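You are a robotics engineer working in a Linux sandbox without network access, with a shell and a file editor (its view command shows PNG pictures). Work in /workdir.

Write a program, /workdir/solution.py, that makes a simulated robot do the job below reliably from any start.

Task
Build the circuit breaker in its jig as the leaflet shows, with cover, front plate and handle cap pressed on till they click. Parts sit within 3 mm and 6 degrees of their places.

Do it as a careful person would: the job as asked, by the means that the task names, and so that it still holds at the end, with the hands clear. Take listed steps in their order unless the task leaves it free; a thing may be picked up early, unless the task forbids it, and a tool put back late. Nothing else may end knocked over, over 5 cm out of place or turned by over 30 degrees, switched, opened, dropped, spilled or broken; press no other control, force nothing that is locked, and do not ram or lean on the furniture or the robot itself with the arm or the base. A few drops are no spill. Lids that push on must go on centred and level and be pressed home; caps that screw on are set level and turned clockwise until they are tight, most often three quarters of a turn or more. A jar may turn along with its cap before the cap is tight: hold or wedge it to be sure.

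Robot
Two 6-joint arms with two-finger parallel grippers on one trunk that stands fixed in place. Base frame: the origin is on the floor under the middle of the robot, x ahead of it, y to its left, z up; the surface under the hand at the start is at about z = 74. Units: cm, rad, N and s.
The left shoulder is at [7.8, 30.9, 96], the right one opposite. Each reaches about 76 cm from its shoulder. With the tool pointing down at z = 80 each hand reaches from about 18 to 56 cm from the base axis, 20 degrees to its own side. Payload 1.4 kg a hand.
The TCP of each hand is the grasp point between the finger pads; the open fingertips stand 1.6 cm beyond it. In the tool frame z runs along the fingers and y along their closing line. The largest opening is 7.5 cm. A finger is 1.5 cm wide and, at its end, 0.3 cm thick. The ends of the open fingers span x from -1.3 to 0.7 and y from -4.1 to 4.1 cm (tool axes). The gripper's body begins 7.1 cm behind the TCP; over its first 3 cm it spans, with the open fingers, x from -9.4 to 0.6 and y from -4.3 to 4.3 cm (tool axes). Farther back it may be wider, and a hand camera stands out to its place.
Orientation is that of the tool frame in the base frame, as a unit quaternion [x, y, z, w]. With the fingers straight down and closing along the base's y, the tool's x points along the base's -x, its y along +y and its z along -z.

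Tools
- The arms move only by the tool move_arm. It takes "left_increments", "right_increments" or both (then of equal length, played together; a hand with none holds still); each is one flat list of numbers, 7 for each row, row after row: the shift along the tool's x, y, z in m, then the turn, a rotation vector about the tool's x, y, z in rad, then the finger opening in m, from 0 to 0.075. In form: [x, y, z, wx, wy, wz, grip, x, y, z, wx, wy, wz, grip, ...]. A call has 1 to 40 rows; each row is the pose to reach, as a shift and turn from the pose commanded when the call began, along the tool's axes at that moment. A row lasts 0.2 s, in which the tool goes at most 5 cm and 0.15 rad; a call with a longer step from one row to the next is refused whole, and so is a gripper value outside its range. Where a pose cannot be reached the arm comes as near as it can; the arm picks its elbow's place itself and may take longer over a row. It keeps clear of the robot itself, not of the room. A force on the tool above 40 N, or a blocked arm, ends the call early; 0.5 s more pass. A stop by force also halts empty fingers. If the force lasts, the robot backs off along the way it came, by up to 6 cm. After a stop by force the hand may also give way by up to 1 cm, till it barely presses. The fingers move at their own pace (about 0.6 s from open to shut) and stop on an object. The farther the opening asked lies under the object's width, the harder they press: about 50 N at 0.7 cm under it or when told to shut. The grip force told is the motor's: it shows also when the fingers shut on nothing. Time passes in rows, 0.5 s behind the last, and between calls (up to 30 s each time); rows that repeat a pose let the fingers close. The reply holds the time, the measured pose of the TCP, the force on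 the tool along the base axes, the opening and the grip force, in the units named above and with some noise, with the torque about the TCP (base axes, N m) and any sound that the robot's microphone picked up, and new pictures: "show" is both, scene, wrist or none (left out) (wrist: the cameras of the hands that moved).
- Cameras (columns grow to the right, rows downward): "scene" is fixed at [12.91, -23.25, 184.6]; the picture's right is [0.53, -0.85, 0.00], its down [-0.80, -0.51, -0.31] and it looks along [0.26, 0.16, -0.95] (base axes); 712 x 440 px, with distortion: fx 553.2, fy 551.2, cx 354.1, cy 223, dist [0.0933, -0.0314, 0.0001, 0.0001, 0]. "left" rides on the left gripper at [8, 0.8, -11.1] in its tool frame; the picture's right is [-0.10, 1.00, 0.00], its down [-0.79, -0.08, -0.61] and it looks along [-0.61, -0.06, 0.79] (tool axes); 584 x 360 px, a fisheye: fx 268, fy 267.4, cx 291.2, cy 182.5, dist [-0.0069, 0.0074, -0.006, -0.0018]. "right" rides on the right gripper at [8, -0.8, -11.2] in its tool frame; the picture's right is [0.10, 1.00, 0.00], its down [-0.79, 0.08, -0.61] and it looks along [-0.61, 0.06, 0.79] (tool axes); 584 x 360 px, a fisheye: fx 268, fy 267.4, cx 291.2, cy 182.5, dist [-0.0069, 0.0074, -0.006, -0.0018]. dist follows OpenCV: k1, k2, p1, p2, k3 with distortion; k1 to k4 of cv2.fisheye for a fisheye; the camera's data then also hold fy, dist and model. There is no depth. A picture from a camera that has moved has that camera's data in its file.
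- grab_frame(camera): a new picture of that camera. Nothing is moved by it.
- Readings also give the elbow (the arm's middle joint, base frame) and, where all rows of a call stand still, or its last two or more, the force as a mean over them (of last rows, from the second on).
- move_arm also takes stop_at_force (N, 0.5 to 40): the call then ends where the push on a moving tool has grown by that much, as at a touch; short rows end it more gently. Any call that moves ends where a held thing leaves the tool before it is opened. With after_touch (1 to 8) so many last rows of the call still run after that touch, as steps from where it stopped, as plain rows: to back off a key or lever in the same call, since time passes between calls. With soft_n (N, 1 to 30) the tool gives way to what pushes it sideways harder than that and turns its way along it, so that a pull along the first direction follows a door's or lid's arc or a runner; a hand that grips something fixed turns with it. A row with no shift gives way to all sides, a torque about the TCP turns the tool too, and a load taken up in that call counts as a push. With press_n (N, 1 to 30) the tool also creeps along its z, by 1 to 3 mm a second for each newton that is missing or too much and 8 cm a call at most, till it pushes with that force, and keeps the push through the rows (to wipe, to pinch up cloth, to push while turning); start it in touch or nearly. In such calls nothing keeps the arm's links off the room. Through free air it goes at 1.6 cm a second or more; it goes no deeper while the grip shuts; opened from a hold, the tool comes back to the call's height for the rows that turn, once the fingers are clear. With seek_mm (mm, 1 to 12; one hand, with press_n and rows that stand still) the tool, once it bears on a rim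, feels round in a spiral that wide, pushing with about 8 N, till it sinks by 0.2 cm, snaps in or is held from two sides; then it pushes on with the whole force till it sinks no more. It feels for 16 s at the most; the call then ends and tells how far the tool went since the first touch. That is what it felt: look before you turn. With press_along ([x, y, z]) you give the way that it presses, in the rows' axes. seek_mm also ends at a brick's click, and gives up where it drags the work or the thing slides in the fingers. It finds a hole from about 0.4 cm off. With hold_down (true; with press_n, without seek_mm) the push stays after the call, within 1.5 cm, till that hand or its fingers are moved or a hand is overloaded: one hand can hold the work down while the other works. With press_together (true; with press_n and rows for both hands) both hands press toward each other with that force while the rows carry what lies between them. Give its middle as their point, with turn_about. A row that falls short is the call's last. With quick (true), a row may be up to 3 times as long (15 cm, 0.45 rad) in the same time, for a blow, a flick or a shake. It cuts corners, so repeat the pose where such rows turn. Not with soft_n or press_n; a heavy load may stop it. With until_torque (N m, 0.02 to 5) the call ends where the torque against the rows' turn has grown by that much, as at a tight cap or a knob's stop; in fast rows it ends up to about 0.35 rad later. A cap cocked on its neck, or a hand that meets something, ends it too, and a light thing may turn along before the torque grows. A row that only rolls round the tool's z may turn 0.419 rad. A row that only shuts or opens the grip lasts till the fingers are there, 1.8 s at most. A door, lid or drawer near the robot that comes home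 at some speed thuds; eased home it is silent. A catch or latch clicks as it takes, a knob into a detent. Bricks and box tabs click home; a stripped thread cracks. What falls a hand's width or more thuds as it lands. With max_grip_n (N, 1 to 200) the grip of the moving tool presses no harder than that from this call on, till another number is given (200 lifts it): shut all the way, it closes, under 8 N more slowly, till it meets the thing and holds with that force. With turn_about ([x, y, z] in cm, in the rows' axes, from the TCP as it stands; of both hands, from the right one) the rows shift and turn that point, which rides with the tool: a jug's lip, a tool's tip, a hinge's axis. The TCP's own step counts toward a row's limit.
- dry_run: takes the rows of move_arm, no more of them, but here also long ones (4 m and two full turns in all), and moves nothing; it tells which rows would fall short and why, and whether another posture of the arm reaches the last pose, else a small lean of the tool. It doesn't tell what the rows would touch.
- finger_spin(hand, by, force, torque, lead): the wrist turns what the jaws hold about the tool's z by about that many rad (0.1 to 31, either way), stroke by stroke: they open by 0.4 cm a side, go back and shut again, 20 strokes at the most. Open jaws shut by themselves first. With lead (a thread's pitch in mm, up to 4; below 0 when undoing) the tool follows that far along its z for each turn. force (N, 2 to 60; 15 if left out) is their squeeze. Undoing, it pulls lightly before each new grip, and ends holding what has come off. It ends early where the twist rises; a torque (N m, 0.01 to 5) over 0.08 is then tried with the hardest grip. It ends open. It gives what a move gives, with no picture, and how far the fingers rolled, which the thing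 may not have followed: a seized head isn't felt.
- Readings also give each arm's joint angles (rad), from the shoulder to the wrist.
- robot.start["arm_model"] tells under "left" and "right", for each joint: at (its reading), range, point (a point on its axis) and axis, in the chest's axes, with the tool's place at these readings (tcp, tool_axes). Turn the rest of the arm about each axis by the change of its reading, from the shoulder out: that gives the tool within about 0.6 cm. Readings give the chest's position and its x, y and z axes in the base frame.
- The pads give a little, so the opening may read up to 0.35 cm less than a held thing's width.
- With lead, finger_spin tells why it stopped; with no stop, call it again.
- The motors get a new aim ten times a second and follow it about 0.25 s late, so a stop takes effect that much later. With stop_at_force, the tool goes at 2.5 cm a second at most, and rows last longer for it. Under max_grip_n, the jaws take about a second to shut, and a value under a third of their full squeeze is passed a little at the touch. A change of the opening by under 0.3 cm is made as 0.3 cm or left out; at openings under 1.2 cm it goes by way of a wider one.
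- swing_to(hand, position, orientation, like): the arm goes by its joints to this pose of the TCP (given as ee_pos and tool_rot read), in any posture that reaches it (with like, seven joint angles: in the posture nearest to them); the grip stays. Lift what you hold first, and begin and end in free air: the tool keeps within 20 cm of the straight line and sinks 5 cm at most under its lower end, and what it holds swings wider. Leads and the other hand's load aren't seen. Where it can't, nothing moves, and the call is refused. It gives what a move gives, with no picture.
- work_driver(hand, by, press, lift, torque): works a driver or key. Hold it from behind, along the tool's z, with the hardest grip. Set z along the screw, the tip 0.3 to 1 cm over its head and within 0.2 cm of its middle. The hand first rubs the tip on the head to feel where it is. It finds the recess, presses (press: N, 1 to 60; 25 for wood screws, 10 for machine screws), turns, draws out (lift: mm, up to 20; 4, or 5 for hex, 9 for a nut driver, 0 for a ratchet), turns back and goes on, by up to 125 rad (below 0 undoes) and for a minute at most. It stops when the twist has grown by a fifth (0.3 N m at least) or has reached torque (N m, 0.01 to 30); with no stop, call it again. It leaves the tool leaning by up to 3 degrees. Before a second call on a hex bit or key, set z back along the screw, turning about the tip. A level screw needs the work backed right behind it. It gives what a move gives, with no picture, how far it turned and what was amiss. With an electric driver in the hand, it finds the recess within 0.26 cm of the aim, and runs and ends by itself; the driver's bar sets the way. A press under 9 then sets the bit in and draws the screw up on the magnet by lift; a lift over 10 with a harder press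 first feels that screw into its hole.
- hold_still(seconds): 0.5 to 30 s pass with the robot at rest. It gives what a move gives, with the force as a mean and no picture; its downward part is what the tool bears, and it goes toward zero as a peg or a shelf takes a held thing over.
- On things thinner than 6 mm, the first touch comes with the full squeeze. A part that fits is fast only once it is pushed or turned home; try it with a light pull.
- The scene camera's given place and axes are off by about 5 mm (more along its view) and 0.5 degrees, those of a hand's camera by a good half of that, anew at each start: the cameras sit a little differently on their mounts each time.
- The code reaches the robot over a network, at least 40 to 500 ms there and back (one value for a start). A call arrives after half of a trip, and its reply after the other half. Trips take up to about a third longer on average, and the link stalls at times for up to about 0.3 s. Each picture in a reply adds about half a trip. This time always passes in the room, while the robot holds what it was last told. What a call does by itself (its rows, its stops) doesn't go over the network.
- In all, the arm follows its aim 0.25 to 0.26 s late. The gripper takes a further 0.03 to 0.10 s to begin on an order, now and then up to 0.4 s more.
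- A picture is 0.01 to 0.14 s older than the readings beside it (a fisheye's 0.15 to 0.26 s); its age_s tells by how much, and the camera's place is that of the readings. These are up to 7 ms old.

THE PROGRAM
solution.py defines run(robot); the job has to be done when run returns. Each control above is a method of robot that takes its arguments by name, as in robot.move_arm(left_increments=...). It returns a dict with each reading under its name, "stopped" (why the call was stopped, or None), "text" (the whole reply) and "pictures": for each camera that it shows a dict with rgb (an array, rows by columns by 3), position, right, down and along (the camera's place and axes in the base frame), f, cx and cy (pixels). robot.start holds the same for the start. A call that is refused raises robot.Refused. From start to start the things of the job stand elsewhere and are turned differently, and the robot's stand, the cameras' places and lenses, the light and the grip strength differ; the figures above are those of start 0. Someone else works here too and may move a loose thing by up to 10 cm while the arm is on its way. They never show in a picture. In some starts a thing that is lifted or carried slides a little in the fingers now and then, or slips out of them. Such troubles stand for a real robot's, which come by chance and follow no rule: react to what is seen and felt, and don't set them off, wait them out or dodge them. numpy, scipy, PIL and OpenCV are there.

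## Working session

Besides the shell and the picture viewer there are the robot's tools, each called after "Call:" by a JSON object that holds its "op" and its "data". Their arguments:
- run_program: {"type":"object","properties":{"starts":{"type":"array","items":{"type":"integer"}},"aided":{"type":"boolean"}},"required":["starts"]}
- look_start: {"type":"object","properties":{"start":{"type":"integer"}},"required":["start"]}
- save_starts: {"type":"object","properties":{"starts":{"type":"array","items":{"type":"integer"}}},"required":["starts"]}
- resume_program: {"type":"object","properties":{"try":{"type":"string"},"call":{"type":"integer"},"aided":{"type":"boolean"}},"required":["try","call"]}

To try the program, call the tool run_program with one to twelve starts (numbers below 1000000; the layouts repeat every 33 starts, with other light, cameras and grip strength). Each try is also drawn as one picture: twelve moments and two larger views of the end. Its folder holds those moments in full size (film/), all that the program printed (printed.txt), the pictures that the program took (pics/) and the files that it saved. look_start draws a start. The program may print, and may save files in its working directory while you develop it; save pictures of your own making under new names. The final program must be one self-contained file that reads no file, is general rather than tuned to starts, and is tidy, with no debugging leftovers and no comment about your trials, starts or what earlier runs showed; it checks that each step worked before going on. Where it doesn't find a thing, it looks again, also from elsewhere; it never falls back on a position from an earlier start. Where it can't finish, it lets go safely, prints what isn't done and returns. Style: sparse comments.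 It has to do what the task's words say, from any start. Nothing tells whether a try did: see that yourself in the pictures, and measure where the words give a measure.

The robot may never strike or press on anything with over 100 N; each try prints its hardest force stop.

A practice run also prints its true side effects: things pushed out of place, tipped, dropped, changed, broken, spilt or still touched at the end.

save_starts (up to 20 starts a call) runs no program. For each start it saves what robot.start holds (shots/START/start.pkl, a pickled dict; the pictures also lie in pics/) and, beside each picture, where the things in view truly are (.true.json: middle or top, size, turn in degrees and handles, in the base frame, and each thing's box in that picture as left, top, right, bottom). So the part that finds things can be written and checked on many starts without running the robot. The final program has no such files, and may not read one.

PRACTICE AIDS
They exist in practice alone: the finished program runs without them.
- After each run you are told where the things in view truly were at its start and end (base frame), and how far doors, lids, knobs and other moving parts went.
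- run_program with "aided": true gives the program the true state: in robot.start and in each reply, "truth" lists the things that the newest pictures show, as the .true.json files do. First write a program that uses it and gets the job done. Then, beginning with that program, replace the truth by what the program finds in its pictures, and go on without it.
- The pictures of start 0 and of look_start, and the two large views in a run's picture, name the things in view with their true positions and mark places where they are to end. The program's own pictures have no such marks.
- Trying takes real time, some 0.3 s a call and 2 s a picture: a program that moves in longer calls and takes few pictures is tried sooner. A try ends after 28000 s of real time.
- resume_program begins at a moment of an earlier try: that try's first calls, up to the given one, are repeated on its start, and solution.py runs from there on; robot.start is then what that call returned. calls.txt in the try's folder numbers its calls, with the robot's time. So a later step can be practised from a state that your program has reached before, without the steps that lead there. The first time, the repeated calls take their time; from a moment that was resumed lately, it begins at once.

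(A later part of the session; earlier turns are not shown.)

```bash
cd /workdir && cat src/g_relief.py src/h_world.py src/i_find.py
```

```text
# ---------------------------------------------------------------- free room

def lattice(x0, x1, y0, y1, z0, z1, step):
    ticks = [np.linspace(a, b, int((b - a) / step + 0.9) + 1) for a, b in ((x0, x1), (y0, y1), (z0, z1))]
    points = np.array(list(itertools.product(*ticks)))
    return points[((points == (x0, y0, z0)) | (points == (x1, y1, z1))).any(1)]


FINGER_POINTS = np.array([(x, y, z) for z in np.r_[1.63:-1.5:-0.3, -2:-6.2:-0.7] for near, far, inner, outer in [finger_at(z)]
                          for x in np.linspace(far, near, int((near - far) / 0.3) + 2) for y in (inner, outer)])
HAND_POINTS = np.vstack([lattice(-9.4, 0.8, -4.6, 4.6, -10, -7, 1.6), lattice(6.3, 9.7, -2.4, 2.4, -13.5, -10, 1.6),
                         lattice(0.8, 6.3, -1, 1, -12, -10.5, 1.6), lattice(-8.5, 0, -4.5, 4.5, -26, -12, 2.5)])
BEAM = box('black', 0, 16.3, -43, 43, 0, 87)[1]


def finger_points(opening):
    half = FINGER_POINTS + np.multiply.outer(opening, EY / 2)[..., None, :]
    return np.concatenate([half, half * (1, -1, 1)], -2)


class Relief:
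    """The height of whatever stands over each spot of the table, each thing widened by its margin."""

    CELL, CORNER, SIZE = 0.1, np.array([0.0, -90.0]), (1100, 1800)

    def __init__(self, things):
        self.fine = np.full(self.SIZE, TABLE, np.float32)
        solids = [(BEAM, 0)] + [(apply(place, v), margin) for shape, place, margin in things for v in shape.solids]
        for v, margin in sorted(solids, key=lambda s: s[0][:, 2].max()):
            hull = cv2.convexHull(((v[:, :2] - self.CORNER)[:, ::-1] * 16 / self.CELL).astype(np.int32))
            cv2.fillConvexPoly(self.fine, hull, float(v[:, 2].max()), shift=4)
            if margin >= self.CELL:
                cv2.polylines(self.fine, [hull], True, float(v[:, 2].max()), int(2 * margin / self.CELL), shift=4)
        self.wide = cv2.dilate(self.fine, np.ones((21, 21), np.uint8))

    def over(self, points, heights):
        cells = np.rint((points[..., :2] - self.CORNER) / self.CELL).astype(int)
        row, column = np.clip(cells[..., 0], 0, self.SIZE[0] - 1), np.clip(cells[..., 1], 0, self.SIZE[1] - 1)
        return (points[..., 2] - heights[row, column]).min(-1)

    def gap(self, tools, opening):
        """How far the hand could sink from each of these poses."""
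        return np.minimum(self.over(apply(tools, finger_points(opening)), self.fine),
                          self.over(apply(tools, HAND_POINTS), self.wide) - 0.6)

    def air(self, arm, tools):
        """The same, with a wide berth and with what the hand holds."""
        points = [HAND_POINTS, finger_points(max(arm.opening, arm.grip))[::5]]
        if arm.held:
            points.append(apply(arm.held.place, arm.held.kind.shape.marks[::4]))
        return self.over(apply(tools, np.vstack(points)), self.wide)


def route(arm, goal, relief):
    """A path of joint readings to a pose: up, across and down; drawn in on the way where need be."""
    start, chain = arm.tool, arm.chain
    for drawn_in, rise in itertools.product((False, True), (0, 1.5, 3, 5, 7, 10, 13, 17)):
        level = max(start[2, 3], goal[2, 3]) + rise
        for low in (True, False):
            tops = [shifted(t, EZ * (rise if low else level - t[2, 3])) for t in (start, goal)]
            stops = [arm.aim(t) for t in tops]
            if drawn_in:
                stops[1:1] = [chain.inverse(shifted(turn(EZ, np.degrees(q[0])) @ shifted(DOWN, (28, 0, 0)),
                                                    (*chain.base[:2], 100))) for q in stops]
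            across = np.vstack([np.linspace(a, b, int(np.abs(a - b).max() * 40) + 2) for a, b in zip(stops, stops[1:])])
            if chain.room(across).min() > 0 and relief.air(arm, arm.true(across)).min() > 1.5:
                return np.vstack([arm.line(start, tops[0]), across, arm.line(tops[1], goal)])
    raise Trouble('no free way for the %s hand' % arm.side)


# ---------------------------------------------------------------- what stands where

ERRORS = np.r_[[0.05] * 6, [0.02] * 4, [1] * 3, [0.01] * 3, [0.04] * 3, [0.003] * 3]
STANDING = (0.3, 0.3, 0.12, 0.006, 0.006, 0.08)


@functools.lru_cache(40)
def hand(opening, paint='finger'):
    return Shape(finger_solids(opening, paint) + PALM)


class Thing:
    """A thing on the table, or one whose place is given in a host (the jig or the rack)."""

    def __init__(self, kind, local, host=None):
        self.kind, self.local, self.host = kind, local, host

    @property
    def place(self):
        return self.host.place @ self.local if self.host else self.local

    @property
    def middle(self):
        return apply(self.place, self.kind.shape.centre)


class Sighting:
    """A thing's place as one picture gives it, with the weight that this has for the calibration."""

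    def __init__(self, view, thing, fit):
        self.arm, self.q, self.thing, self.back = view.arm, view.q, thing, inv(fit.place) @ view.place
        blur = np.linalg.inv(fit.info + np.diag([1, 1, 1, 25, 25, 25]))
        self.pull = blur @ fit.pull
        tool = adjoint(inv(fit.place) @ view.tool) * np.r_[[0.05] * 3, [0.002] * 3]
        size = thing.kind.shape.radius
        depth = np.r_[self.back[:3, 3] * 0.03 / size, 0, 0, 0]
        own = np.diag(np.r_[[0.02] * 3, [0.03 / size] * 3] ** 2)
        self.white = np.linalg.cholesky(np.linalg.inv(blur + tool @ tool.T + np.outer(depth, depth) + own)).T


def nudged(places, step):
    moved = shifted(places, (step[0], step[1], 0))
    moved[..., :3, :3] = rot(EZ * step[2]) @ places[..., :3, :3]
    return moved


class World:
    """The things on the table and the errors of the arms, both worked out from the hands' pictures."""

    def __init__(self, robot):
        self.arms = [Arm(robot, 'left'), Arm(robot, 'right')]
        self.things, self.sightings = [], []

    def all(self, kind):
        return [t for t in self.things if t.kind is kind]

    def loose(self):
        return [t for t in self.things if t.kind in ORDER and not t.host]

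    def scene(self, view, skip=()):
        shapes = [(t.kind.shape, t.place) for t in self.things if t not in skip]
        return shapes + [(hand(round(view.opening, 1)), view.tool)]

    def relief(self, skip=()):
        return Relief([(STAND if t.kind is LEAFLET else t.kind.shape, t.place, 0.1 if t.kind is JIG or t.host else 0.3)
                       for t in self.things if t not in skip])

    def fit(self, view, thing, spread=STANDING, reaches=(4, 3, 2, 2), guess=None):
        shapes = [(thing.kind.shape, thing.place)] + self.scene(view, [thing])
        return Fit(view, shapes, 0, spread, reaches, guess=guess)

    def solve(self, rounds=2):
        things = list({id(s.thing): s.thing for s in self.sightings}.values())
        size = 44 + 3 * len(things)
        stiff = np.r_[1 / ERRORS ** 2, 1 / ERRORS ** 2, np.full(size - 44, 0.01)]
        for _ in range(rounds):
            a, b = np.diag(stiff), -stiff * np.r_[self.arms[0].errors, self.arms[1].errors, np.zeros(size - 44)]
            for first, arm in zip((0, 22), self.arms):
                mine = [s for s in self.sightings if s.arm is arm]
                if not mine:
                    continue
                q, back, pull, white, places = map(np.array, zip(*[(s.q, s.back, s.pull, s.white, s.thing.place) for s in mine]))
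                loads, columns = arm.chain.loads(q), 44 + 3 * np.array([things.index(s.thing) for s in mine])

                def misses(errors, at):
                    eyes = arm.true(q, errors, loads) @ twist(errors[16:]) @ arm.mount
                    return np.einsum('nij,nj->ni', white, untwist(back @ inv(eyes) @ at) - pull)

                miss, slope = misses(arm.errors, places), np.zeros((len(mine), 6, size))
                for i, step in enumerate(np.eye(22) * 1e-5):
                    slope[:, :, first + i] = (misses(arm.errors + step, places) - miss) * 1e5
                for i, step in enumerate(np.eye(3) * 1e-5):
                    slope[np.arange(len(mine)), :, columns + i] = (misses(arm.errors, nudged(places, step)) - miss) * 1e5
                weight = (1 + (miss ** 2).sum(1) / 12) ** -0.5
                slope, miss = (slope * weight[:, None, None]).reshape(-1, size), (miss * weight[:, None]).ravel()
                a, b = a + slope.T @ slope, b - slope.T @ miss
            step = np.linalg.solve(a, b)
            for first, arm in zip((0, 22), self.arms):
                arm.errors = arm.errors + step[first:first + 22]
            for thing, move in zip(things, step[44:].reshape(-1, 3)):
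                thing.local = nudged(thing.local, move)

    # ------------------------------------------------------------ moving about

    def travel(self, arm, goal, grip=None, speed=4.0):
        for other in self.arms:
            if other is not arm:
                self.park(other)
        self.drive(arm, goal, grip, speed)

    def drive(self, arm, goal, grip=None, speed=4.0):
        for _ in range(3):
            rows = arm.timed(route(arm, goal, self.relief()), speed)
            stopped = arm.play(np.vstack([rows, rows[-1:]]), grip)['stopped']
            if norm(arm.tool[:3, 3] - goal[:3, 3]) < 1.5 and not stopped:
                return
        raise Trouble('the %s hand does not get where it should' % arm.side)

    def park(self, arm):
        outward = 60 * np.sign(arm.chain.base[1])
        if abs(np.degrees(arm.q[0]) - outward) > 10:
            self.drive(arm, shifted(turn(EZ, outward) @ shifted(DOWN, (30, 0, 0)), (*arm.chain.base[:2], 98)))

    def viewpoint(self, arm, target, far, roll=0, lean=0):
        """A pose from which the hand's camera has a clear sight of the target."""
        relief, (x, y, _) = self.relief(), target - arm.chain.base
        for back, more in itertools.product((0, 5, 10), (0, 10, -10, 20, -20, 30, 40)):
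            t = turn(EZ, np.degrees(np.arctan2(y, x))) @ turn(EY, -lean - more) @ DOWN @ turn(EZ, roll)
            t = shifted(t, target - apply(t, arm.mount[:3, 3] + (far + back) * np.array([-0.31, 0, 0.95])))
            if arm.room(t) > 0.1 and relief.air(arm, t) > 4 and t[2, 3] > TABLE + 10:
                return t

    def look(self, arm, target, far, roll=0, lean=0):
        goal = self.viewpoint(arm, np.array(target, float), far, roll, lean)
        if goal is None:
            return []
        self.travel(arm, goal)
        return [arm.picture()]


# ---------------------------------------------------------------- finding things

SURVEY = {'right': [(30, -48), (54, -46), (58, -20), (31, -18)], 'left': [(31, 10), (58, 10), (54, 36), (30, 36)]}


def grounded(view, shape, t, rest=np.eye(4)):
    """The place on the table, on the same line of sight."""
    eye, middle = view.place[:3, 3], apply(t, shape.centre)
    level = turn(EZ, heading(t @ inv(rest))) @ rest
    height = TABLE + apply(rest, shape.centre)[2]
    return shifted(level, eye + (middle - eye) * (height - eye[2]) / (middle[2] - eye[2]) - apply(level, shape.centre))


def find_mount(arm, views):
    """Corrects the camera's place on the hand from the outline of the fingers."""
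    shifts = []
    for view in views:
        view.place = arm.told_mount
        fit = Fit(view, [(hand(round(view.opening, 1), 'black'), np.eye(4))], 0, np.r_[[0.3] * 3, [0.006] * 3],
                  (10, 8, 6, 4, 3, 2), pose(view.place[:3, 3]))
        shifts.append(untwist(fit.place))
    arm.mount = inv(twist(np.median(shifts, 0))) @ arm.told_mount


def sight_jig(world, view, near, reach):
    view.arm.locate(view)
    hidden = world.scene(view, world.things)
    near = grounded(view, JIG.shape, search(view, JIG.shape, [near], reach, hidden)[0][1])
    near = search(view, JIG.shape, [shifted(near, EZ * z) @ turn(EZ, a) for a in (-8, 0, 8) for z in (-2, 0, 2)], 2, hidden)[0][1]
    fit = Fit(view, [(JIG.shape, near)] + hidden, 0, (2, 2, 2, 0.08, 0.08, 0.08), (8, 6, 4, 3, 2, 2))
    if fit.score > 0.6 and fit.seen > 300:
        if not world.all(JIG):
            world.things.append(Thing(JIG, grounded(view, JIG.shape, fit.place)))
        world.sightings.append(Sighting(view, world.all(JIG)[0], fit))
        world.solve(6)
        return True


def find_jig(world, views):
    found = []
    for view in views:
        view.arm.locate(view)
        for x, y in itertools.product((38, 54), (-28, -12, 4)):
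            score, t = search(view, JIG.shape, [pose((x, y, TABLE))], 10, world.scene(view))[0]
            found.append((score, view, grounded(view, JIG.shape, t)))
    return any(sight_jig(world, view, t, 3) for _, view, t in sorted(found, key=lambda f: -f[0])[:4])


def survey(world):
    """Pictures of the whole table, and of the jig from several sides to learn the errors of the arms."""
    views = []
    for arm in world.arms[::-1]:
        mine = [v for x, y in SURVEY[arm.side] for v in world.look(arm, (x, y, TABLE), 31)]
        find_mount(arm, mine)
        if not world.all(JIG) and not find_jig(world, mine):
            mine += [v for y in (-30, -10, 10) for v in world.look(arm, (46, y, TABLE), 36, 30)]
            if not find_jig(world, mine):
                raise Trouble('the jig is not to be seen')
        jig = world.all(JIG)[0]
        for far, roll, lean in ((28, 0, 0), (24, 80, 0), (22, 0, 20), (24, -80, 0)):
            for view in world.look(arm, jig.middle, far, roll, lean):
                sight_jig(world, view, jig.place, 7)
                mine.append(view)
        views += mine
    return views


CELL = 0.25
GROUND = np.stack(np.meshgrid(np.arange(16, 90, CELL), np.arange(-76, 60, CELL), [TABLE], indexing='ij'), -1)[:, :, 0]


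def clutter(world, views, height):
    """For each spot of the table, the share of the views in which something unknown shows there in place of the mat."""
    mat, other, points = np.zeros(GROUND.shape[:2]), np.zeros(GROUND.shape[:2]), GROUND + (0, 0, height)
    for view in views:
        view.arm.locate(view)
        eye, (h, w) = view.place[:3, 3], view.rgb.shape[:2]
        coarse = np.stack(np.meshgrid(np.arange(0, w, 3), np.arange(0, h, 3)), -1)
        known = (cast(world.scene(view), eye, view.rays(coarse))[3] >= 0).reshape(coarse.shape[:2])
        known = cv2.dilate(known.astype(np.uint8), np.ones((3, 3), np.uint8))
        uv, far = view.pixels(points).reshape(*mat.shape, 2), np.linalg.norm(points - eye, axis=2)
        weight = (view.inside(uv) & (far < 52) & (view.sample(uv / 3, known) == 0)) * (30 / far) ** 4
        r, g, b = np.moveaxis(view.sample(uv) + 6, -1, 0)
        green = (g > 1.28 * r) & (g > 1.08 * b) & (g < 1.6 * b) & (g > 45)
        mat, other = mat + weight * green, other + weight * ~green
    return (other / (mat + other + 0.02)).astype(np.float32), (mat / (mat + other + 0.02)).astype(np.float32)


def find_leaflet(world, views):
    other, mat = clutter(world, views, 0.3)
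    u, v = np.meshgrid(np.arange(-52, 53) * CELL, np.arange(-100, 101) * CELL, indexing='ij')
    found = []
    for angle in np.radians(np.arange(-24, 25, 1.0)):
        x, y = u * np.cos(angle) + v * np.sin(angle), np.abs(v * np.cos(angle) - u * np.sin(angle))
        mask = (np.abs(x) < 2) * (y < 21) * np.sign(x) + (x > 0) * (x < 2) * (np.abs(y - 21.3) < 2) * np.sign(21.3 - y) * 3
        match = cv2.matchTemplate(other - mat, mask.astype(np.float32), cv2.TM_CCORR) / np.abs(mask).sum()
        i, j = np.unravel_index(match.argmax(), match.shape)
        found.append((match[i, j], pose(GROUND[i + 52, j + 100], rot(EZ * angle))))
    score, place = max(found, key=lambda f: f[0])
    if score > 0.45:
        world.things.append(Thing(LEAFLET, place))


def blobs(world, views):
    """Spots on the mat where something stands that is not known yet."""
    other, mat = clutter(world, views, 0.5)
    table = np.zeros(mat.shape, np.uint8)
    plain = cv2.erode((mat > 0.7).astype(np.uint8), np.ones((5, 5), np.uint8))
    if plain.any():
        cv2.fillConvexPoly(table, cv2.convexHull(cv2.findNonZero(plain)), 1)
    inland = cv2.distanceTransform(table, cv2.DIST_L2, 3) * CELL
    other = np.maximum(other * (inland > 1), 0.8 * clutter(world, views, 4)[0] * (inland > 4))
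    for leaflet in world.all(LEAFLET):
        x, y, _ = np.moveaxis(apply(inv(leaflet.place), GROUND), -1, 0)
        other *= (x < -0.7) | (np.abs(y) > 23)
    smooth, wide, spots = cv2.GaussianBlur(other, (0, 0), 3), cv2.GaussianBlur(other, (0, 0), 8), []
    smooth += wide
    while len(spots) < 60 and smooth.max() > 0.45:
        i, j = np.unravel_index(smooth.argmax(), smooth.shape)
        spots.append(GROUND[i, j])
        cv2.circle(smooth, (int(j), int(i)), int(12 + 30 * max(wide[i, j] - 0.6, 0)), 0, -1)
    return spots


def clearest(world, views, point, radius, skip=()):
    probes = point + np.array([(0, 0, 0), (1, 0, 0), (-1, 0, 0), (0, 1, 0), (0, -1, 0)]) * radius * 0.7
    ranks = []
    for view in views:
        eye = view.place[:3, 3]
        far = np.linalg.norm(probes - eye, axis=1)
        clear = view.inside(view.pixels(probes)) & (far < 56)
        if clear.any():
            clear &= cast(world.scene(view, skip), eye, (probes - eye) / far[:, None])[0] > far - 0.5
        ranks.append(clear.mean() ** 2 * 20 / far[0] * (clear.mean() > 0.5))
    return [views[i] for i in np.argsort(ranks)[::-1] if ranks[i] > 0]


def shows(view, paint, point, radius):
    steps = np.linspace(-radius, radius, 41) * view.focal[0] / norm(point - view.place[:3, 3])
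    seen = hues(view.sample(view.pixels(point) + np.stack(np.meshgrid(steps, steps), -1)))
    return (np.minimum(misfit(seen, paint, 0), misfit(seen, paint, 1)) < 0.8).mean() * 4 * radius ** 2 > 0.5


def judge(world, thing, views, reach=0.7, skip=()):
    """How well the views agree with a thing, by colours and by edges, and each view's fit."""
    shape, scores, fits = thing.kind.shape, [], []
    for view in views:
        hidden = world.scene(view, [thing, *skip])
        likeness, guess = search(view, shape, [thing.place], reach, hidden)[0]
        fit = Fit(view, [(shape, thing.place)] + hidden, 0, (0.6, 0.6, 0.15, 0.008, 0.008, 0.15), (4, 3, 2, 2), guess=guess)
        scores.append(likeness + fit.score)
        fits.append(fit)
    return np.mean(scores), fits


def recognise(world, views, kind, spot, reach, rests, skip=()):
    """The best reading of what stands at a spot as a thing of this kind: (score, thing, sightings)."""
    shape, best, tried = kind.shape, (0, None, []), []
    views = clearest(world, views, spot + EZ * 1.5, shape.radius, skip)[:3]
    if not any(shows(view, kind.marker, spot + EZ * 1.5, shape.radius + reach / 2) for view in views):
        return best
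    for view, rest in itertools.product(views[:2], rests):
        poses = [turn(EZ, a) @ rest for a in range(0, 360, 15)]
        poses = [shifted(t, spot - apply(t, shape.centre) * (1, 1, 0)) for t in poses]
        found = search(view, shape, poses, reach, world.scene(view, skip))
        for likeness, t in found[:6]:
            t = grounded(view, shape, t, rest)
            if likeness > max(found[0][0] - 0.2, best[0] - 1.25, 0.1) and not any(alike(kind, t, u, 1.2, 0.4) for u in tried):
                tried.append(t)
                thing = Thing(kind, t)
                thing.local = grounded(view, shape, judge(world, thing, [view], 0.3, skip)[1][0].place, rest)
                score, fits = judge(world, thing, views, 1.0, skip)
                if score > best[0]:
                    best = score, thing, [Sighting(v, thing, f) for v, f in zip(views, fits) if f.score > 0.5]
        if not tried and rest is rests[-1]:
            break
    return best


def alike(kind, a, b, length, angle):
    steps = untwist(inv(a) @ b @ np.array(kind.turns))
    return ((np.linalg.norm(steps[:, :3], axis=1) < length) & (np.linalg.norm(steps[:, 3:], axis=1) < angle)).any()


def observe(world, view, things, farthest=36):
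    """Adds what the view tells about these things to the calibration."""
    view.arm.locate(view)
    for thing in things:
        if norm(thing.middle - view.place[:3, 3]) < farthest and view.inside(view.pixels(thing.middle))[0]:
            fit = world.fit(view, thing)
            if fit.score > 0.6 and fit.seen > 12:
                world.sightings.append(Sighting(view, thing, fit))


def overlap(a, b):
    def foot(t):
        return cv2.convexHull(apply(t.place, t.kind.shape.points)[:, :2].astype(np.float32))

    return cv2.intersectConvexConvex(foot(a), foot(b))[0] > 0.25 * min(cv2.contourArea(foot(t)) for t in (a, b))


def missing(world):
    held = [arm.held.kind for arm in world.arms if arm.held]
    return [k for k in [RACK] + ORDER if len(world.all(k)) + held.count(k) < k.count]


def detect(world, views, fallen=False):
    """Finds the things that are still missing in these views."""
    for least in (1.2, 1.0, 0.85):
        kinds = [k for k in missing(world) if k is not BARRIER or fallen]
        if not kinds:
            return
        found = []
        for spot, kind in itertools.product(blobs(world, views), kinds):
            rests = kind.rests if fallen or kind is CAP else kind.rests[:1]
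            found.append(recognise(world, views, FULL_RACK if kind is RACK else kind, spot, 1.5 + kind.shape.radius * 0.4, rests))
        for score, thing, sightings in sorted(found, key=lambda f: -f[0]):
            if thing and thing.kind is FULL_RACK:
                thing.kind = RACK
            if score > least and thing.kind in missing(world) and not any(
                    overlap(thing, t) for t in world.things if t.kind is not LEAFLET):
                thing.score = score
                world.things.append(thing)
                world.sightings += sightings
                if thing.kind is RACK:
                    slots = turn(EZ, 180 * (abs(heading(thing.place)) > 90))
                    world.things += [Thing(BARRIER, slots @ seat, thing) for seat in RACK.seats]
        world.solve(3)


def take_stock(world):
    views = survey(world)
    find_leaflet(world, views)
    detect(world, views)
    for _ in range(2):
        world.sightings = [s for s in world.sightings if s.thing.kind is JIG]
        for view in views:
            observe(world, view, [t for t in world.things if t.kind not in (JIG, LEAFLET) and not t.host])
        world.solve(3)
    return views
```

```bash
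cd /workdir && cat src/j_plan.py src/k_work.py x3.py
```

```text
# ---------------------------------------------------------------- planning a move

PAD = np.array([(x, 0, z) for z in np.arange(1.58, -0.8, -0.1) for x in np.arange(0.55, finger_at(z)[1], -0.1)])
LEANS = [*range(-180, 180, 10), -45, -35, 35, 45]
SPREADS = (0.3, 0.9, 1.5, 2.2)
BENCH = pose((50, 0, TABLE + 20))
DICE = np.random.default_rng(0)


class Grasps:
    """The ways to hold a kind of part: the tool's poses in the part's frame. Askew, they only serve to fetch it nearer."""

    def __init__(self, kind, askew=0):
        found, self.kind = [], kind
        for n, (axes, reluctance, *bounds) in enumerate(kind.holds):
            lo, hi = np.reshape(bounds, (3, 2)).T
            for axis, lean, flip in itertools.product(map('xy'.index, axes), LEANS, (0, 180)):
                tool = turn(EZ, 90 * (1 - axis)) @ turn(EY, lean) @ DOWN @ turn(EZ, flip)
                ticks = [np.linspace(a, b, 2 * int((b - a) / 1.2) + 3) for a, b in zip(lo, hi)]
                ticks[axis], ticks[2] = [(lo[axis] + hi[axis]) / 2], np.arange(hi[2] - 0.1, lo[2], -0.2)
                tips = np.array(list(itertools.product(*ticks)))
                tools = shifted(np.tile(tool, (len(tips), 1, 1)), tips - 1.63 * tool[:3, 2])
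                pads = apply(tools, PAD)
                on = ((pads > lo) & (pads < hi)).all(2)
                area = on.sum(1) * 0.01 + 1e-9
                middle = (pads * on[..., None]).sum(1) * 0.01 / area[:, None]
                cost = reluctance + 1.2 / area + 0.3 * np.linalg.norm((middle - kind.balance)[:, :2], axis=1)
                width, across = (hi - lo)[[axis, 1 - axis]]
                span = width + min(across, 3) * abs(np.sin(np.radians(askew)))
                for i in np.flatnonzero((area > 0.7) & (on[:, -len(PAD) // 8:].mean(1) < 0.2)):
                    slant = pose(middle[i]) @ turn(EZ, askew) @ pose(-middle[i])
                    found.append((slant @ tools[i], width, span, cost[i] + abs(askew) / 10, hash((n, axis, lean, flip))))
        self.poses, self.width, self.span, self.cost, self.family = map(np.array, zip(*found))

    @functools.lru_cache(None)
    def spread(self, rest):
        """How much wider than the part the fingers may open round it as it lies; 0 where they don't fit."""
        place = BENCH @ self.kind.rests[rest]
        relief, tools, spread = Relief([(self.kind.shape, place, 0)]), place @ self.poses, np.zeros(len(self.cost))
        i = np.flatnonzero((tools[:, 2, 2] < -0.3) & (np.abs(tools[:, 2, 1]) < 0.1))
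        for more in SPREADS:
            i = i[relief.gap(tools[i], np.minimum(self.span[i] + more + 0.2, OPEN)) > 0.2]
            spread[i] = more * (more > SPREADS[0])
        return spread

    def fitting(self, place, relief, i):
        """For the grasps i of a part that lies there: the cost of how tight it is, and the opening to come with."""
        tools, own = place @ self.poses[i], self.spread(rest_of(self.kind, place))[i]
        spread, left = np.zeros(len(i)), np.flatnonzero(own > 0)
        for more in SPREADS:
            left = left[(own[left] >= more) & (relief.gap(tools[left], np.minimum(self.span[i[left]] + more, OPEN)) > 0.2)]
            spread[left] = more
        return np.where(spread > 0.5, 0.5 / np.maximum(spread, 0.5) ** 2, np.inf), np.minimum(self.span[i] + spread, OPEN)

    def leaders(self, cost, each=1):
        """The cheapest grasps of each family."""
        order = np.argsort(cost)[:np.isfinite(cost).sum()]
        return np.array([i for f in np.unique(self.family[order]) for i in order[self.family[order] == f][:each]], int)


grasps_of = functools.lru_cache(None)(Grasps)


def rest_of(kind, place):
    return int(np.argmax([rest[2, :3] @ place[2, :3] for rest in kind.rests]))


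def strain(arm, tools, rise, fussy=1.0):
    """What it costs to work at these poses and up to that far over them."""
    room = np.minimum(arm.room(tools), arm.room(shifted(tools, EZ * rise)))
    lean = tilt(tools @ DOWN)
    return np.where(room > 0.03, fussy * ((lean / 45) ** 2 + (lean / 60) ** 6) + 0.03 / np.maximum(room, 0.03), np.inf)


class Plan:
    """One move of a part with one hand: to its seat (goal in the jig, with a drop) or to a spot on the table."""

    def __init__(self, cost, thing, arm=None, grasps=None, i=0, opening=0, goal=None, drop=None):
        self.cost, self.thing, self.arm, self.opening, self.goal, self.drop = cost, thing, arm, opening, goal, drop
        if grasps:
            self.grasp, self.width, self.span = grasps.poses[i], grasps.width[i], grasps.span[i]


def cheapest(plans):
    return min(plans, key=lambda plan: plan.cost)


def seatings(world, kind, seat):
    """For each arm and each way round: (arm, goal, cost of each grasp, how far each must let the part drop)."""
    grasps, relief, found = grasps_of(kind), world.relief(), []
    for goal, arm in itertools.product(seat @ np.array(kind.turns), world.arms):
        tools = world.all(JIG)[0].place @ goal @ grasps.poses
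        cost, drop = np.full((2, len(tools)), np.inf)
        i = np.flatnonzero(grasps.spread(0) > 0)
        cost[i] = grasps.cost[i] + strain(arm, tools[i], kind.lead + 1.5, 2)
        i = i[np.isfinite(cost[i])]
        drop[i] = np.maximum(0.15 - relief.gap(tools[i], grasps.width[i] + 0.5), 0)
        found.append((arm, goal, np.where(drop <= kind.drop, cost + drop, np.inf), drop))
    return found


def takings(world, thing, grasps, relief):
    """The cost of each grasp for each arm where the thing lies, and the openings."""
    i = np.flatnonzero(grasps.spread(rest_of(thing.kind, thing.place)) > 0)
    cost, opening = np.full((2, len(grasps.cost)), np.inf), np.zeros(len(grasps.cost))
    cost[:, i] = [strain(arm, thing.place @ grasps.poses[i], 2.5) for arm in world.arms]
    i = np.flatnonzero(np.isfinite(cost).any(0))
    tight, opening[i] = grasps.fitting(thing.place, relief, i)
    cost[:, i] += tight
    return dict(zip(world.arms, cost)), opening


def direct(world, thing, seated):
    grasps, plans = grasps_of(thing.kind), []
    taken, opening = takings(world, thing, grasps, world.relief([thing]))
    for arm, goal, cost, drop in seated:
        i = np.argmin(cost + taken[arm])
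        plans.append(Plan(cost[i] + taken[arm][i], thing, arm, grasps, i, opening[i], goal, drop[i]))
    return cheapest(plans)


def free_spots(kind, relief):
    clear = cv2.distanceTransform((relief.fine[::5, ::5] <= TABLE).astype(np.uint8), cv2.DIST_L2, 3) / 2
    x, y = np.indices(clear.shape) / 2 + Relief.CORNER[:, None, None]
    merit = np.minimum(clear - norm(np.ptp(kind.shape.points, axis=0)[:2]) / 2, 4) - np.hypot(x - 40, y / 2) / 50
    merit[(x < 25) | (x > 56) | (np.abs(y) > 45)], spots = -9, []
    while len(spots) < 16 and merit.max() > 0.6:
        i = np.unravel_index(merit.argmax(), merit.shape)
        spots.append(np.array([x[i], y[i], TABLE]))
        merit[np.hypot(x - x[i], y - y[i]) < 8] = -9
    return spots


def relay(world, thing, seated=(), rest=0, askew=0, skip=()):
    """The best move to a free spot on the table; with seated, the first of the two that bring the part to its seat."""
    kind, relief = thing.kind, world.relief([thing, *skip])
    grasps, lying = grasps_of(kind, askew), kind.rests[rest]
    taken, opening = takings(world, thing, grasps, relief)
    over = np.cross(lying[:3, :3] @ thing.place[2, :3], EZ)  # a part that is turned over is left to fall the last bit
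    tipped = pose(r=rot(over * 0.25)) @ lying
    tipped = shifted(tipped, -EZ * apply(tipped, kind.shape.points)[:, 2].min())
    spots = np.array([shifted(turn(EZ, a), spot) @ pose(-apply(lying, kind.shape.centre) * (1, 1, 0))
                      for spot in free_spots(kind, relief) for a in range(0, 360, 15)]).reshape(-1, 4, 4)

    def legs(ways, options, posture, each):
        found = [(arm, ways.leaders(np.where(ways.spread(rest) > 0, cost, np.inf), each), cost) for arm, cost in options]
        return [(arm, ways, posture, i, cost[i] + strain(arm, spots[:, None] @ posture @ ways.poses[i], 2.5))
                for arm, i, cost in found if len(i)]

    def checked(found, k):
        results = []
        for arm, ways, posture, i, cost in found:
            few = np.argsort(cost[k])[:8]
            total = cost[k, few] + ways.fitting(spots[k] @ posture, relief, i[few])[0]
            results.append((total.min(), arm, i[few[total.argmin()]]))
        return min(results, key=lambda r: r[0])

    best = Plan(np.inf, thing)
    first = len(spots) and legs(grasps, [(arm, cost + grasps.cost) for arm, cost in taken.items()], tipped, 2)
    second = first and legs(grasps_of(kind), [(arm, cost) for arm, _, cost, _ in seated], lying, 1)
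    if not first or seated and not second:
        return best
    far = np.linalg.norm(spots[:, :3, 3] - thing.place[:3, 3], axis=1)
    extra = 1 + (far / 100 if seated else DICE.random(len(spots)) + 9 * (far < 8))
    bound = extra + 0.5 * np.min([leg[-1].min(1) for leg in first], 0) + np.min([leg[-1].min(1) for leg in second] or [0], 0)
    for k in np.argsort(bound)[:60]:
        if bound[k] < best.cost:
            cost, arm, i = checked(first, k)
            total = extra[k] + 0.5 * cost + (checked(second, k)[0] if seated else 0)
            if total < best.cost:
                best = Plan(total, thing, arm, grasps, i, opening[i], spots[k] @ tipped)
    return best


def detour(world, thing, seated):
    """A move to a spot from where the part can be brought to its seat in two more; else one that rights it a little."""
    kind, best = thing.kind, Plan(np.inf, thing)
    rests = [k for k in np.argsort([-rest[2, 2] for rest in kind.rests]) if kind.rests[k][2, 2] > thing.place[2, 2] - 0.1]
    for rest in rests:
        for _ in range(6):
            plan = relay(world, thing, rest=rest)
            if np.isinf(plan.cost):
                break
            plan.cost += min(relay(world, Thing(kind, plan.goal), seated, skip=[thing]).cost, 20)
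            best = cheapest([best, plan])
            if best.cost < 6:
                return best
    return best


def plan_move(world, things, seat):
    """The next move that brings one of these parts nearer to the seat."""
    seated = seatings(world, things[0].kind, seat)
    if not np.isfinite([cost for _, _, cost, _ in seated]).any():
        raise Trouble('its place cannot be reached')
    best = cheapest(direct(world, thing, seated) for thing in things)
    for askew, enough in ((0, 3.2), (15, 7), (-15, 7), (30, 12), (-30, 12)):
        if best.cost > enough:
            best = cheapest([best] + [relay(world, thing, seated, 0, askew) for thing in things])
    for thing in things:
        if best.cost > 7:
            best = cheapest([best, detour(world, thing, seated)])
        others = [t for t in world.loose() if t is not thing and norm(t.middle - thing.middle) < 20]
        for other in sorted(others, key=lambda t: norm(t.middle - thing.middle)):
            if np.isinf(best.cost) and any(np.isfinite(relay(world, thing, seated, 0, a, [other]).cost) for a in (0, 15, -15)):
                best = relay(world, other, rest=rest_of(other.kind, other.place))
    if np.isinf(best.cost):
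        raise Trouble('it cannot be taken hold of where it lies')
    return best


# ---------------------------------------------------------------- taking a part

def swung(kind, place, axis, degrees):
    middle = apply(place, kind.shape.centre)
    return pose(middle) @ turn(axis, degrees) @ pose(-middle) @ place


def sight(world, view, thing, place, reach):
    """The thing near that place, as a close picture shows it: (score, fit)."""
    shape, hidden = thing.kind.shape, world.scene(view, [thing])
    likeness, guess = search(view, shape, [swung(thing.kind, place, EZ, a) for a in (0, -10, 10, -20, 20)], reach, hidden)[0]
    fit = Fit(view, [(shape, place)] + hidden, 0, (2, 2, 0.25, 0.008, 0.008, 0.3), (6, 4, 3, 2, 2, 2), guess=guess)
    return likeness + fit.score, fit


def confirm(world, view, thing):
    """Corrects the place of a part from a close picture; False if it is not there."""
    score, fit = sight(world, view, thing, thing.place, 1.5)
    say('   seen %.2f' % score, (fit.place - thing.place)[:3, 3], '%.1f' % heading(fit.place @ inv(thing.place)))
    if score > 1.1:
        thing.local = inv(thing.host.place) @ fit.place if thing.host else fit.place
    return score > 1.1


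def stand_off(world, plan):
    tool, relief = plan.thing.place @ plan.grasp, world.relief([plan.thing])
    for back, up in ((5, 4), (3, 5), (0, 6), (5, 2.5), (0, 4)):
        way = np.array([shifted(tool, EZ * up - tool[:3, 2] * s) for s in np.linspace(0, back, 6)])
        if plan.arm.room(way).min() > 0 and relief.gap(way, plan.opening).min() > 0.8:
            break
    return way[-1], up


def fetch(world, plan):
    arm, thing = plan.arm, plan.thing
    aside, up = stand_off(world, plan)
    world.travel(arm, aside, plan.opening)
    if not confirm(world, arm.picture(), thing):
        raise Trouble('it is not there')
    tool = thing.place @ plan.grasp
    arm.slide(shifted(tool, EZ * up), rest=0)
    arm.slide(tool, 1.5)
    arm.set_grip(0)
    off = untwist(inv(tool) @ arm.tool)
    say('   grip %.2f of %.2f' % (arm.opening, plan.width), off[:3], np.degrees(off[3:]))
    if not plan.width - 0.5 < arm.opening < plan.span + 0.3:
        raise Trouble('it is not in the hand')
    world.things.remove(thing)
    arm.held = Thing(thing.kind, inv(plan.grasp @ twist(off * (1, 0, 1, 0, 1, 0))))


# ---------------------------------------------------------------- putting it down

def in_hand(world, view):
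    held = view.arm.held
    shapes = [(held.kind.shape, view.tool @ held.place)] + world.scene(view)
    fit = Fit(view, shapes, 0, (0.5, 0.1, 0.5, 0.02, 0.15, 0.05), (8, 6, 4, 3, 2, 2), view.tool)
    off = untwist(inv(view.tool) @ fit.place @ inv(held.place))
    say('   hand %.2f' % fit.score, off[:3], np.degrees(off[3:]))
    return inv(view.tool) @ fit.place


def host_place(world, view, seat):
    """Where the picture puts the jig."""
    jig, held = world.all(JIG)[0], view.arm.held
    shapes = [(JIG.shape, jig.place)] + world.scene(view, [jig]) + [(t.kind.shape, view.tool @ t.place) for t in [held] if t]
    fit = Fit(view, shapes, 0, (0.3, 0.3, 0.3, 0.005, 0.005, 0.01), (6, 4, 3, 2, 2, 2), pose((jig.place @ seat)[:3, 3]))
    off = untwist(inv(seat) @ inv(jig.place) @ fit.place @ seat)
    say('   jig %.2f %d' % (fit.score, fit.seen), off[:3], np.degrees(off[3:]))
    return fit.place


def let_go(world, plan, place, host=None):
    arm = plan.arm
    arm.set_grip(plan.width + (0.6 if host else 1.5), free=False)
    world.things.append(Thing(arm.held.kind, place, host))
    arm.held = None
    arm.slide(shifted(arm.tool, EZ * 3), 1.5, rest=0)
    return world.things[-1]


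def put_down(world, plan):
    arm, kind = plan.arm, plan.thing.kind
    world.travel(arm, shifted(plan.goal @ plan.grasp, EZ * 2))
    arm.held.local = in_hand(world, arm.picture())
    arm.slide(shifted(plan.goal @ inv(arm.held.place), -EZ * 0.5), 0.7, free=False)
    place, rest = arm.tool @ arm.held.place, kind.rests[rest_of(kind, plan.goal)]
    say('   down', (place - plan.goal)[:3, 3])
    level = turn(EZ, heading(place @ inv(rest))) @ rest
    let_go(world, plan, shifted(level, (apply(place, kind.balance) - apply(level, kind.balance)) * (1, 1, 0) + EZ * TABLE))


def insert(world, plan):
    arm, kind, jig = plan.arm, plan.thing.kind, world.all(JIG)[0]
    seat = jig.place @ plan.goal
    clear = max(0.8 - world.relief().air(arm, seat @ plan.grasp), kind.lead + 1)
    world.travel(arm, shifted(seat @ plan.grasp, EZ * clear))
    for height in (kind.lead + 0.6, kind.lead + 0.2):
        view = arm.picture()
        seat = host_place(world, view, plan.goal) @ plan.goal
        held = in_hand(world, view)
        level = shifted(seat @ inv(held), EZ * ((arm.tool @ held)[2, 3] - seat[2, 3]))
        arm.slide(level, rest=0)
        arm.slide(shifted(seat @ inv(held), EZ * height), 1)
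        off = untwist(inv(seat) @ arm.tool @ held)
        say('   hover', off[:3], np.degrees(off[3:]))
    arm.slide(shifted(seat @ inv(held), EZ * (plan.drop - 0.3)), 0.5, free=False)
    off = untwist(inv(seat) @ arm.tool @ held)
    say('   in', off[:3], np.degrees(off[3:]), arm.force)
    if off[2] > plan.drop + 0.3 or kind.press:
        arm.slide(shifted(arm.tool, EZ * 0.01), 1, free=False)
        reply = arm.play(np.tile(arm.q, (10, 1)), free=False, press_n=12, seek_mm=4, press_along=list(-arm.tool[2, :3]))
        off = untwist(inv(seat) @ arm.tool @ held)
        say('   seek', off[:3], np.degrees(off[3:]), arm.force, reply['stopped'], reply['text'][-300:])
    thing = let_go(world, plan, plan.goal, jig)
    view = arm.picture()
    seat = host_place(world, view, plan.goal) @ plan.goal
    fit = Fit(view, [(kind.shape, seat)] + world.scene(view, [thing]), 0, (0.3, 0.3, 0.8, 0.1, 0.1, 0.1), (8, 6, 4, 3, 2, 2))
    off = untwist(inv(seat) @ fit.place)
    say('   check %.2f' % fit.score, off[:3], np.degrees(off[3:]))


def install(world, kind, seat):
    jig = world.all(JIG)[0]
    for _ in range(6):
        plan = plan_move(world, [t for t in world.all(kind) if t.host is not jig], seat)
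        say(kind.name, seat[:3, 3], describe(world, plan))
        fetch(world, plan)
        if plan.drop is None:
            put_down(world, plan)
        else:
            insert(world, plan)
            return


def run(robot):
    try: print('can read',len(open('/workdir/NOTES.md').read()))
    except Exception as e: print('no read',e)
    world=World(robot);take_stock(world)
    for kind in ORDER[:3]:
        for n,seat in enumerate(kind.seats):
            mark(world,(kind.name,n));install(world,kind,seat)
    for arm in world.arms: world.park(arm)
```

```bash
cd /workdir && cat dev.py devlog.py t8.py t6.py; ls runs stock
```

```text
import pickle,sys,os,glob,json,time
for f in sorted(glob.glob('/workdir/src/*.py')): exec(compile(open(f).read(),f,'exec'))
exec(compile(open('/workdir/devlog.py').read(),'devlog.py','exec'));LOUD=True
np.set_printoptions(precision=3,suppress=True,linewidth=170)
def load(run): return pickle.load(open(glob.glob(f'/workdir/runs/{run:03d}_*/log.pkl')[0],'rb'))
def pic(l): return list(l['pictures'].values())[0]
def start(i): return pickle.load(open(f'/workdir/shots/{i}/start.pkl','rb'))
def save(name,im): cv2.imwrite(f'/workdir/v/{name}.png',np.clip(im,0,255).astype(np.uint8)[...,::-1])
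def grid(ims,n):
    ims=list(ims)
    while len(ims)%n: ims.append(np.zeros_like(ims[0]))
    return np.vstack([np.hstack(ims[k:k+n]) for k in range(0,len(ims),n)])
def overlay(view,things,ks=None,c=None,w=160,size=460,gamma=.75,text='',reach=2):
    ks=range(len(things)) if ks is None else ks
    if c is None: c=view.pixels(apply(things[ks[0]][1],things[ks[0]][0].centre))[0]
    s=size/w;o=np.array(c)-w/2
    M=np.array([[s,0,-o[0]*s],[0,s,-o[1]*s]])
    im=cv2.warpAffine(view.rgb,M,(size,size),flags=cv2.INTER_CUBIC)
    im=np.ascontiguousarray((np.clip(im/255,0,1)**gamma*255).astype(np.uint8))
    for k in ks:
        if not len(things[k][0].marks): continue
        ol=Outline(view,things,k);off,wt,_=ol.measure(things[k][1],reach)
        uv=(view.pixels(apply(things[k][1],ol.marks))-o)*s
        for u,f,ww in zip(uv,off,wt):
            cv2.circle(im,(int(u[0]*16),int(u[1]*16)),16,(255,0,255) if ww==0 or abs(f)>1 else (0,255,255),-1,cv2.LINE_AA,4)
    cv2.putText(im,str(text),(3,14),0,.5,(255,255,0),1)
    return im
def plot(series,w=320,h=240,title='',line=True):
    im=np.full((h,w,3),255,np.uint8);X=np.concatenate([np.asarray(s[0],float) for s in series]);Y=np.concatenate([np.asarray(s[1],float) for s in series])
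    x0,x1,y0,y1=X.min(),X.max()+1e-9,Y.min(),Y.max()+1e-9
    f=lambda x,y:(int(35+(x-x0)/(x1-x0)*(w-45)),int(h-20-(y-y0)/(y1-y0)*(h-40)))
    if y0<0<y1: cv2.line(im,f(x0,0),f(x1,0),(190,190,190))
    if x0<0<x1: cv2.line(im,f(0,y0),f(0,y1),(190,190,190))
    for (x,y),c in zip(series,[(0,0,220),(220,0,0),(0,150,0),(200,120,0),(150,0,150),(0,0,0)]*5):
        p=[f(a,b) for a,b in zip(x,y)]
        for a,b in zip(p,p[1:]):
            if line: cv2.line(im,a,b,tuple((k+400)//3 for k in c),1,cv2.LINE_AA)
        for a in p: cv2.circle(im,a,2,c,-1)
    for t,p in ((f'{y1:.3g}',(0,22)),(f'{y0:.3g}',(0,h-20)),(f'{x0:.3g}',(30,h-4)),(f'{x1:.3g}',(w-40,h-4)),(title,(60,12))): cv2.putText(im,t,p,0,.4,(0,0,0))
    return im
def runlog(run,s=None): return pickle.load(open(glob.glob(f'/workdir/runs/{run:03d}_start{s if s is not None else "*"}/log.pkl')[0],'rb'))
class Replay:
    class Refused(Exception): pass
    def __init__(s,d): s.start=d['start'];s.log=d['log'];s.n=0
    def __getattr__(s,name):
        def call(**kw):
            if s.n>=len(s.log): raise SystemExit('log ends')
            n,k,r=s.log[s.n];s.n+=1
            assert n==name,(s.n,n,name)
            return r
        return call
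def truth(s):
    T={}
    for c in ('scene','left','right'):
        j=json.load(open(f'/workdir/shots/{s%33}/pics/000_{c}.true.json'));j=j if isinstance(j,list) else j.get('things',j)
        for t in j: T[(t['name'],tuple(t['centre']))]=t
    return list(T.values())
def surveyed(f,fn=None):
    d=pickle.load(open(f+'/log.pkl','rb'));G=[r for n,k,r in d['log'] if n=='grab_frame']
    class R:
        start=d['start']
        def grab_frame(s,camera): return G.pop(0)
    w=World(R());w.look=lambda arm,*a:[arm.picture()] if G and arm.side in G[0]['pictures'] else []
    return w,(fn or survey)(w)
class Resume(Replay):
    def __init__(s,d,n): Replay.__init__(s,d);s.n=n
def at(run,s,n):
    """world as of the last mark at or before call n, with a replaying robot"""
    d=runlog(run,s);m=max(k for k in d['marks'] if k<=n);r=Resume(d,m);w=thaw(World(r),d['marks'][m][1]);return w,r,d['marks'][m][0]


import pickle, time, traceback, sys
np.set_printoptions(precision=2,suppress=True,linewidth=170)
LINES=[]
def say(*a):
    LINES.append('%d '%(len(TAP.log) if 'TAP' in globals() else 0)+' '.join(map(str,a)))
    if globals().get('LOUD'): print(LINES[-1])
def describe(w,p):
    g=p.grasp;a=p.thing.place@g;b=(w.all(JIG)[0].place@p.goal if p.drop is not None else p.goal)@g
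    return '%s %s %s%s%.0f/%.0f%s=%.1f'%(p.thing.kind.name[:4],p.thing.middle[:2].round(),p.arm.side[0].upper(),'xy'[int(abs(g[1,1])>.5)],tilt(a@DOWN),tilt(b@DOWN),'>%s'%p.goal[:2,3].round() if p.drop is None else 'd%.1f'%p.drop if p.drop>0 else '',p.cost)
class Tap:
    def __init__(s, robot): s.r=robot;s.start=robot.start;s.Refused=robot.Refused;s.log=[];s.extra={};s.marks={}
    def __getattr__(s, name):
        def call(**kw):
            r=getattr(s.r,name)(**kw);s.log.append((name,kw,dict(r)));return r
        return call
    def dump(s):
        pickle.dump(dict(start=dict(s.start),log=s.log,extra=s.extra,marks=s.marks),open('log.pkl','wb'));open('say.txt','w').write('\n'.join(LINES)+'\n')
def freeze(w):
    things=list({id(t):t for t in w.things+[s.thing for s in w.sightings]+[t.host for t in w.things if t.host]}.values())
    ix=lambda t:[id(x) for x in things].index(id(t))
    return dict(things=[(t.kind.name,t.local.copy(),ix(t.host) if t.host else None,t in w.things,{k:v for k,v in vars(t).items() if k not in('kind','local','host')}) for t in things],
        arms=[{k:(v if k!='held' or not v else (v.kind.name,v.local)) for k,v in vars(a).items() if k not in('robot','chain')} for a in w.arms],
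        sightings=[(w.arms.index(s.arm),ix(s.thing),{k:v for k,v in vars(s).items() if k not in('arm','thing')}) for s in w.sightings],
        more={k:v for k,v in vars(w).items() if k not in('arms','things','sightings')})
def thaw(w,d):
    K={k.name:k for k in globals().values() if isinstance(k,Kind) and k is not FULL_RACK}
    T=[Thing(K[n],l) for n,l,*_ in d['things']]
    for t,(_,_,h,_,m) in zip(T,d['things']): t.host=None if h is None else T[h];vars(t).update(m)
    w.things=[t for t,x in zip(T,d['things']) if x[3]];w.sightings=[]
    for a,v in zip(w.arms,d['arms']):
        vars(a).update(v)
        if a.held: a.held=Thing(K[a.held[0]],a.held[1])
    for a,t,v in d['sightings']:
        s=Sighting.__new__(Sighting);vars(s).update(v);s.arm,s.thing=w.arms[a],T[t];w.sightings.append(s)
    vars(w).update(d['more']);return w
def mark(w,tag):
    if 'TAP' in globals(): TAP.marks[len(TAP.log)]=(tag,pickle.loads(pickle.dumps(freeze(w))))
if 'run' in globals():
  _run=run
  def run(robot):
    global TAP
    TAP=Tap(robot);t0=time.time();c0=time.process_time()
    try: _run(TAP)
    except Exception: traceback.print_exc(limit=-3,file=sys.stdout)
    print('calls',len(TAP.log),'pictures',sum(n=='grab_frame' for n,_,_ in TAP.log),'real',round(time.time()-t0),'cpu',round(time.process_time()-c0))
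    TAP.dump()
from dev import *
import dev
dev.LOUD=False
ims=[];F0=Fit.__init__
def F(s,view,things,k,*a,**kw):
    F0(s,view,things,k,*a,**kw);things=list(things);things[k]=things[k][0],s.place
    if things[k][0] is not JIG.shape and r.n in want: ims.append(overlay(view,things,[k],w=130,size=400,text=f'{r.n} {s.score:.2f}'))
Fit.__init__=F
want=[int(a) for a in sys.argv[3:]]
for m in sorted({max(k for k in runlog(int(sys.argv[1]),int(sys.argv[2]))['marks'] if k<n) for n in want}):
    w,r,tag=at(int(sys.argv[1]),int(sys.argv[2]),m);kind=[k for k in ORDER if k.name==tag[0]][0];install(w,kind,kind.seats[tag[1]])
save('a',grid(ims,4))
from dev import *
KINDS={k.name:k for k in ORDER+[JIG,RACK,LEAFLET]}
class R0:
    def __init__(s,n): s.start=start(n)
def stocked(n):
    w=World(R0(n));d=pickle.load(open(f'stock/{n}.pkl','rb'))
    w.things=[Thing(KINDS[k],p) for k,p in d['things']]
    for t in w.all(BARRIER): t.host=w.all(RACK)[0];t.local=inv(t.host.place)@t.local
    for a,(e,m) in zip(w.arms,d['arms']): a.errors,a.mount=e,m
    return w
def show(w,p):
    if not np.isfinite(p.cost): return 'NONE@%s/%d'%(p.thing.middle[:2].round(),heading(p.thing.place))
    g=p.grasp;a=p.thing.place@g;b=(w.all(JIG)[0].place@p.goal if p.drop is not None else p.goal)@g
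    return '%s%s%.0f/%.0f%s=%.1f'%(p.arm.side[0].upper(),'xy'[int(abs(g[1,1])>.5)],tilt(a@DOWN),tilt(b@DOWN),'>'+'~'*int(p.span>p.width)+p.thing.kind.name[:2] if p.drop is None else 'd%.1f'%p.drop if p.drop>0 else '',p.cost)
def settled(k,t):
    r=k.rests[rest_of(k,t)];return shifted(turn(EZ,heading(t@inv(r)))@r,(t[0,3],t[1,3],74))
def dry(w,kinds=ORDER):
    jig=w.all(JIG)[0];out=[]
    for kind in kinds:
        o=[]
        for seat in kind.seats:
            for _ in range(5):
                loose=[t for t in w.all(kind) if t.host is not jig]
                if not loose: break
                try: p=plan_move(w,loose,seat)
                except Trouble as e: o.append(str(e));p=Plan(np.inf,loose[0])
                o.append(show(w,p));w.things.remove(p.thing)
                if p.drop is None and np.isfinite(p.cost): w.things.append(Thing(p.thing.kind,settled(p.thing.kind,p.goal)))
                else: w.things.append(Thing(kind,seat,jig));break
        out.append(kind.name[:4]+' '+' '.join(o))
    return out
def one(n):
    w=stocked(n);t0=time.time();o=dry(w);print(n,w.all(JIG)[0].middle[:2].round(),round(time.time()-t0),'s',' | '.join(o));sys.stdout.flush()
if __name__=='__main__':
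    from multiprocessing import Pool
    Pool(2).map(one,[int(a) for a in sys.argv[1:]] or [int(f[6:-4]) for f in sorted(glob.glob('stock/*.pkl'))],1)
runs:
002_start1
004_start0
005_start0
006_start0
007_start37
008_start37
009_start37
010_start13
010_start2
010_start31
011_start15
011_start20
011_start23
011_start26
011_start32
011_start5
011_start7
011_start9
012_start15
012_start26
013_start15
013_start26

stock:
13.pkl
15.pkl
2.pkl
20.pkl
23.pkl
26.pkl
31.pkl
32.pkl
5.pkl
7.pkl
9.pkl
```

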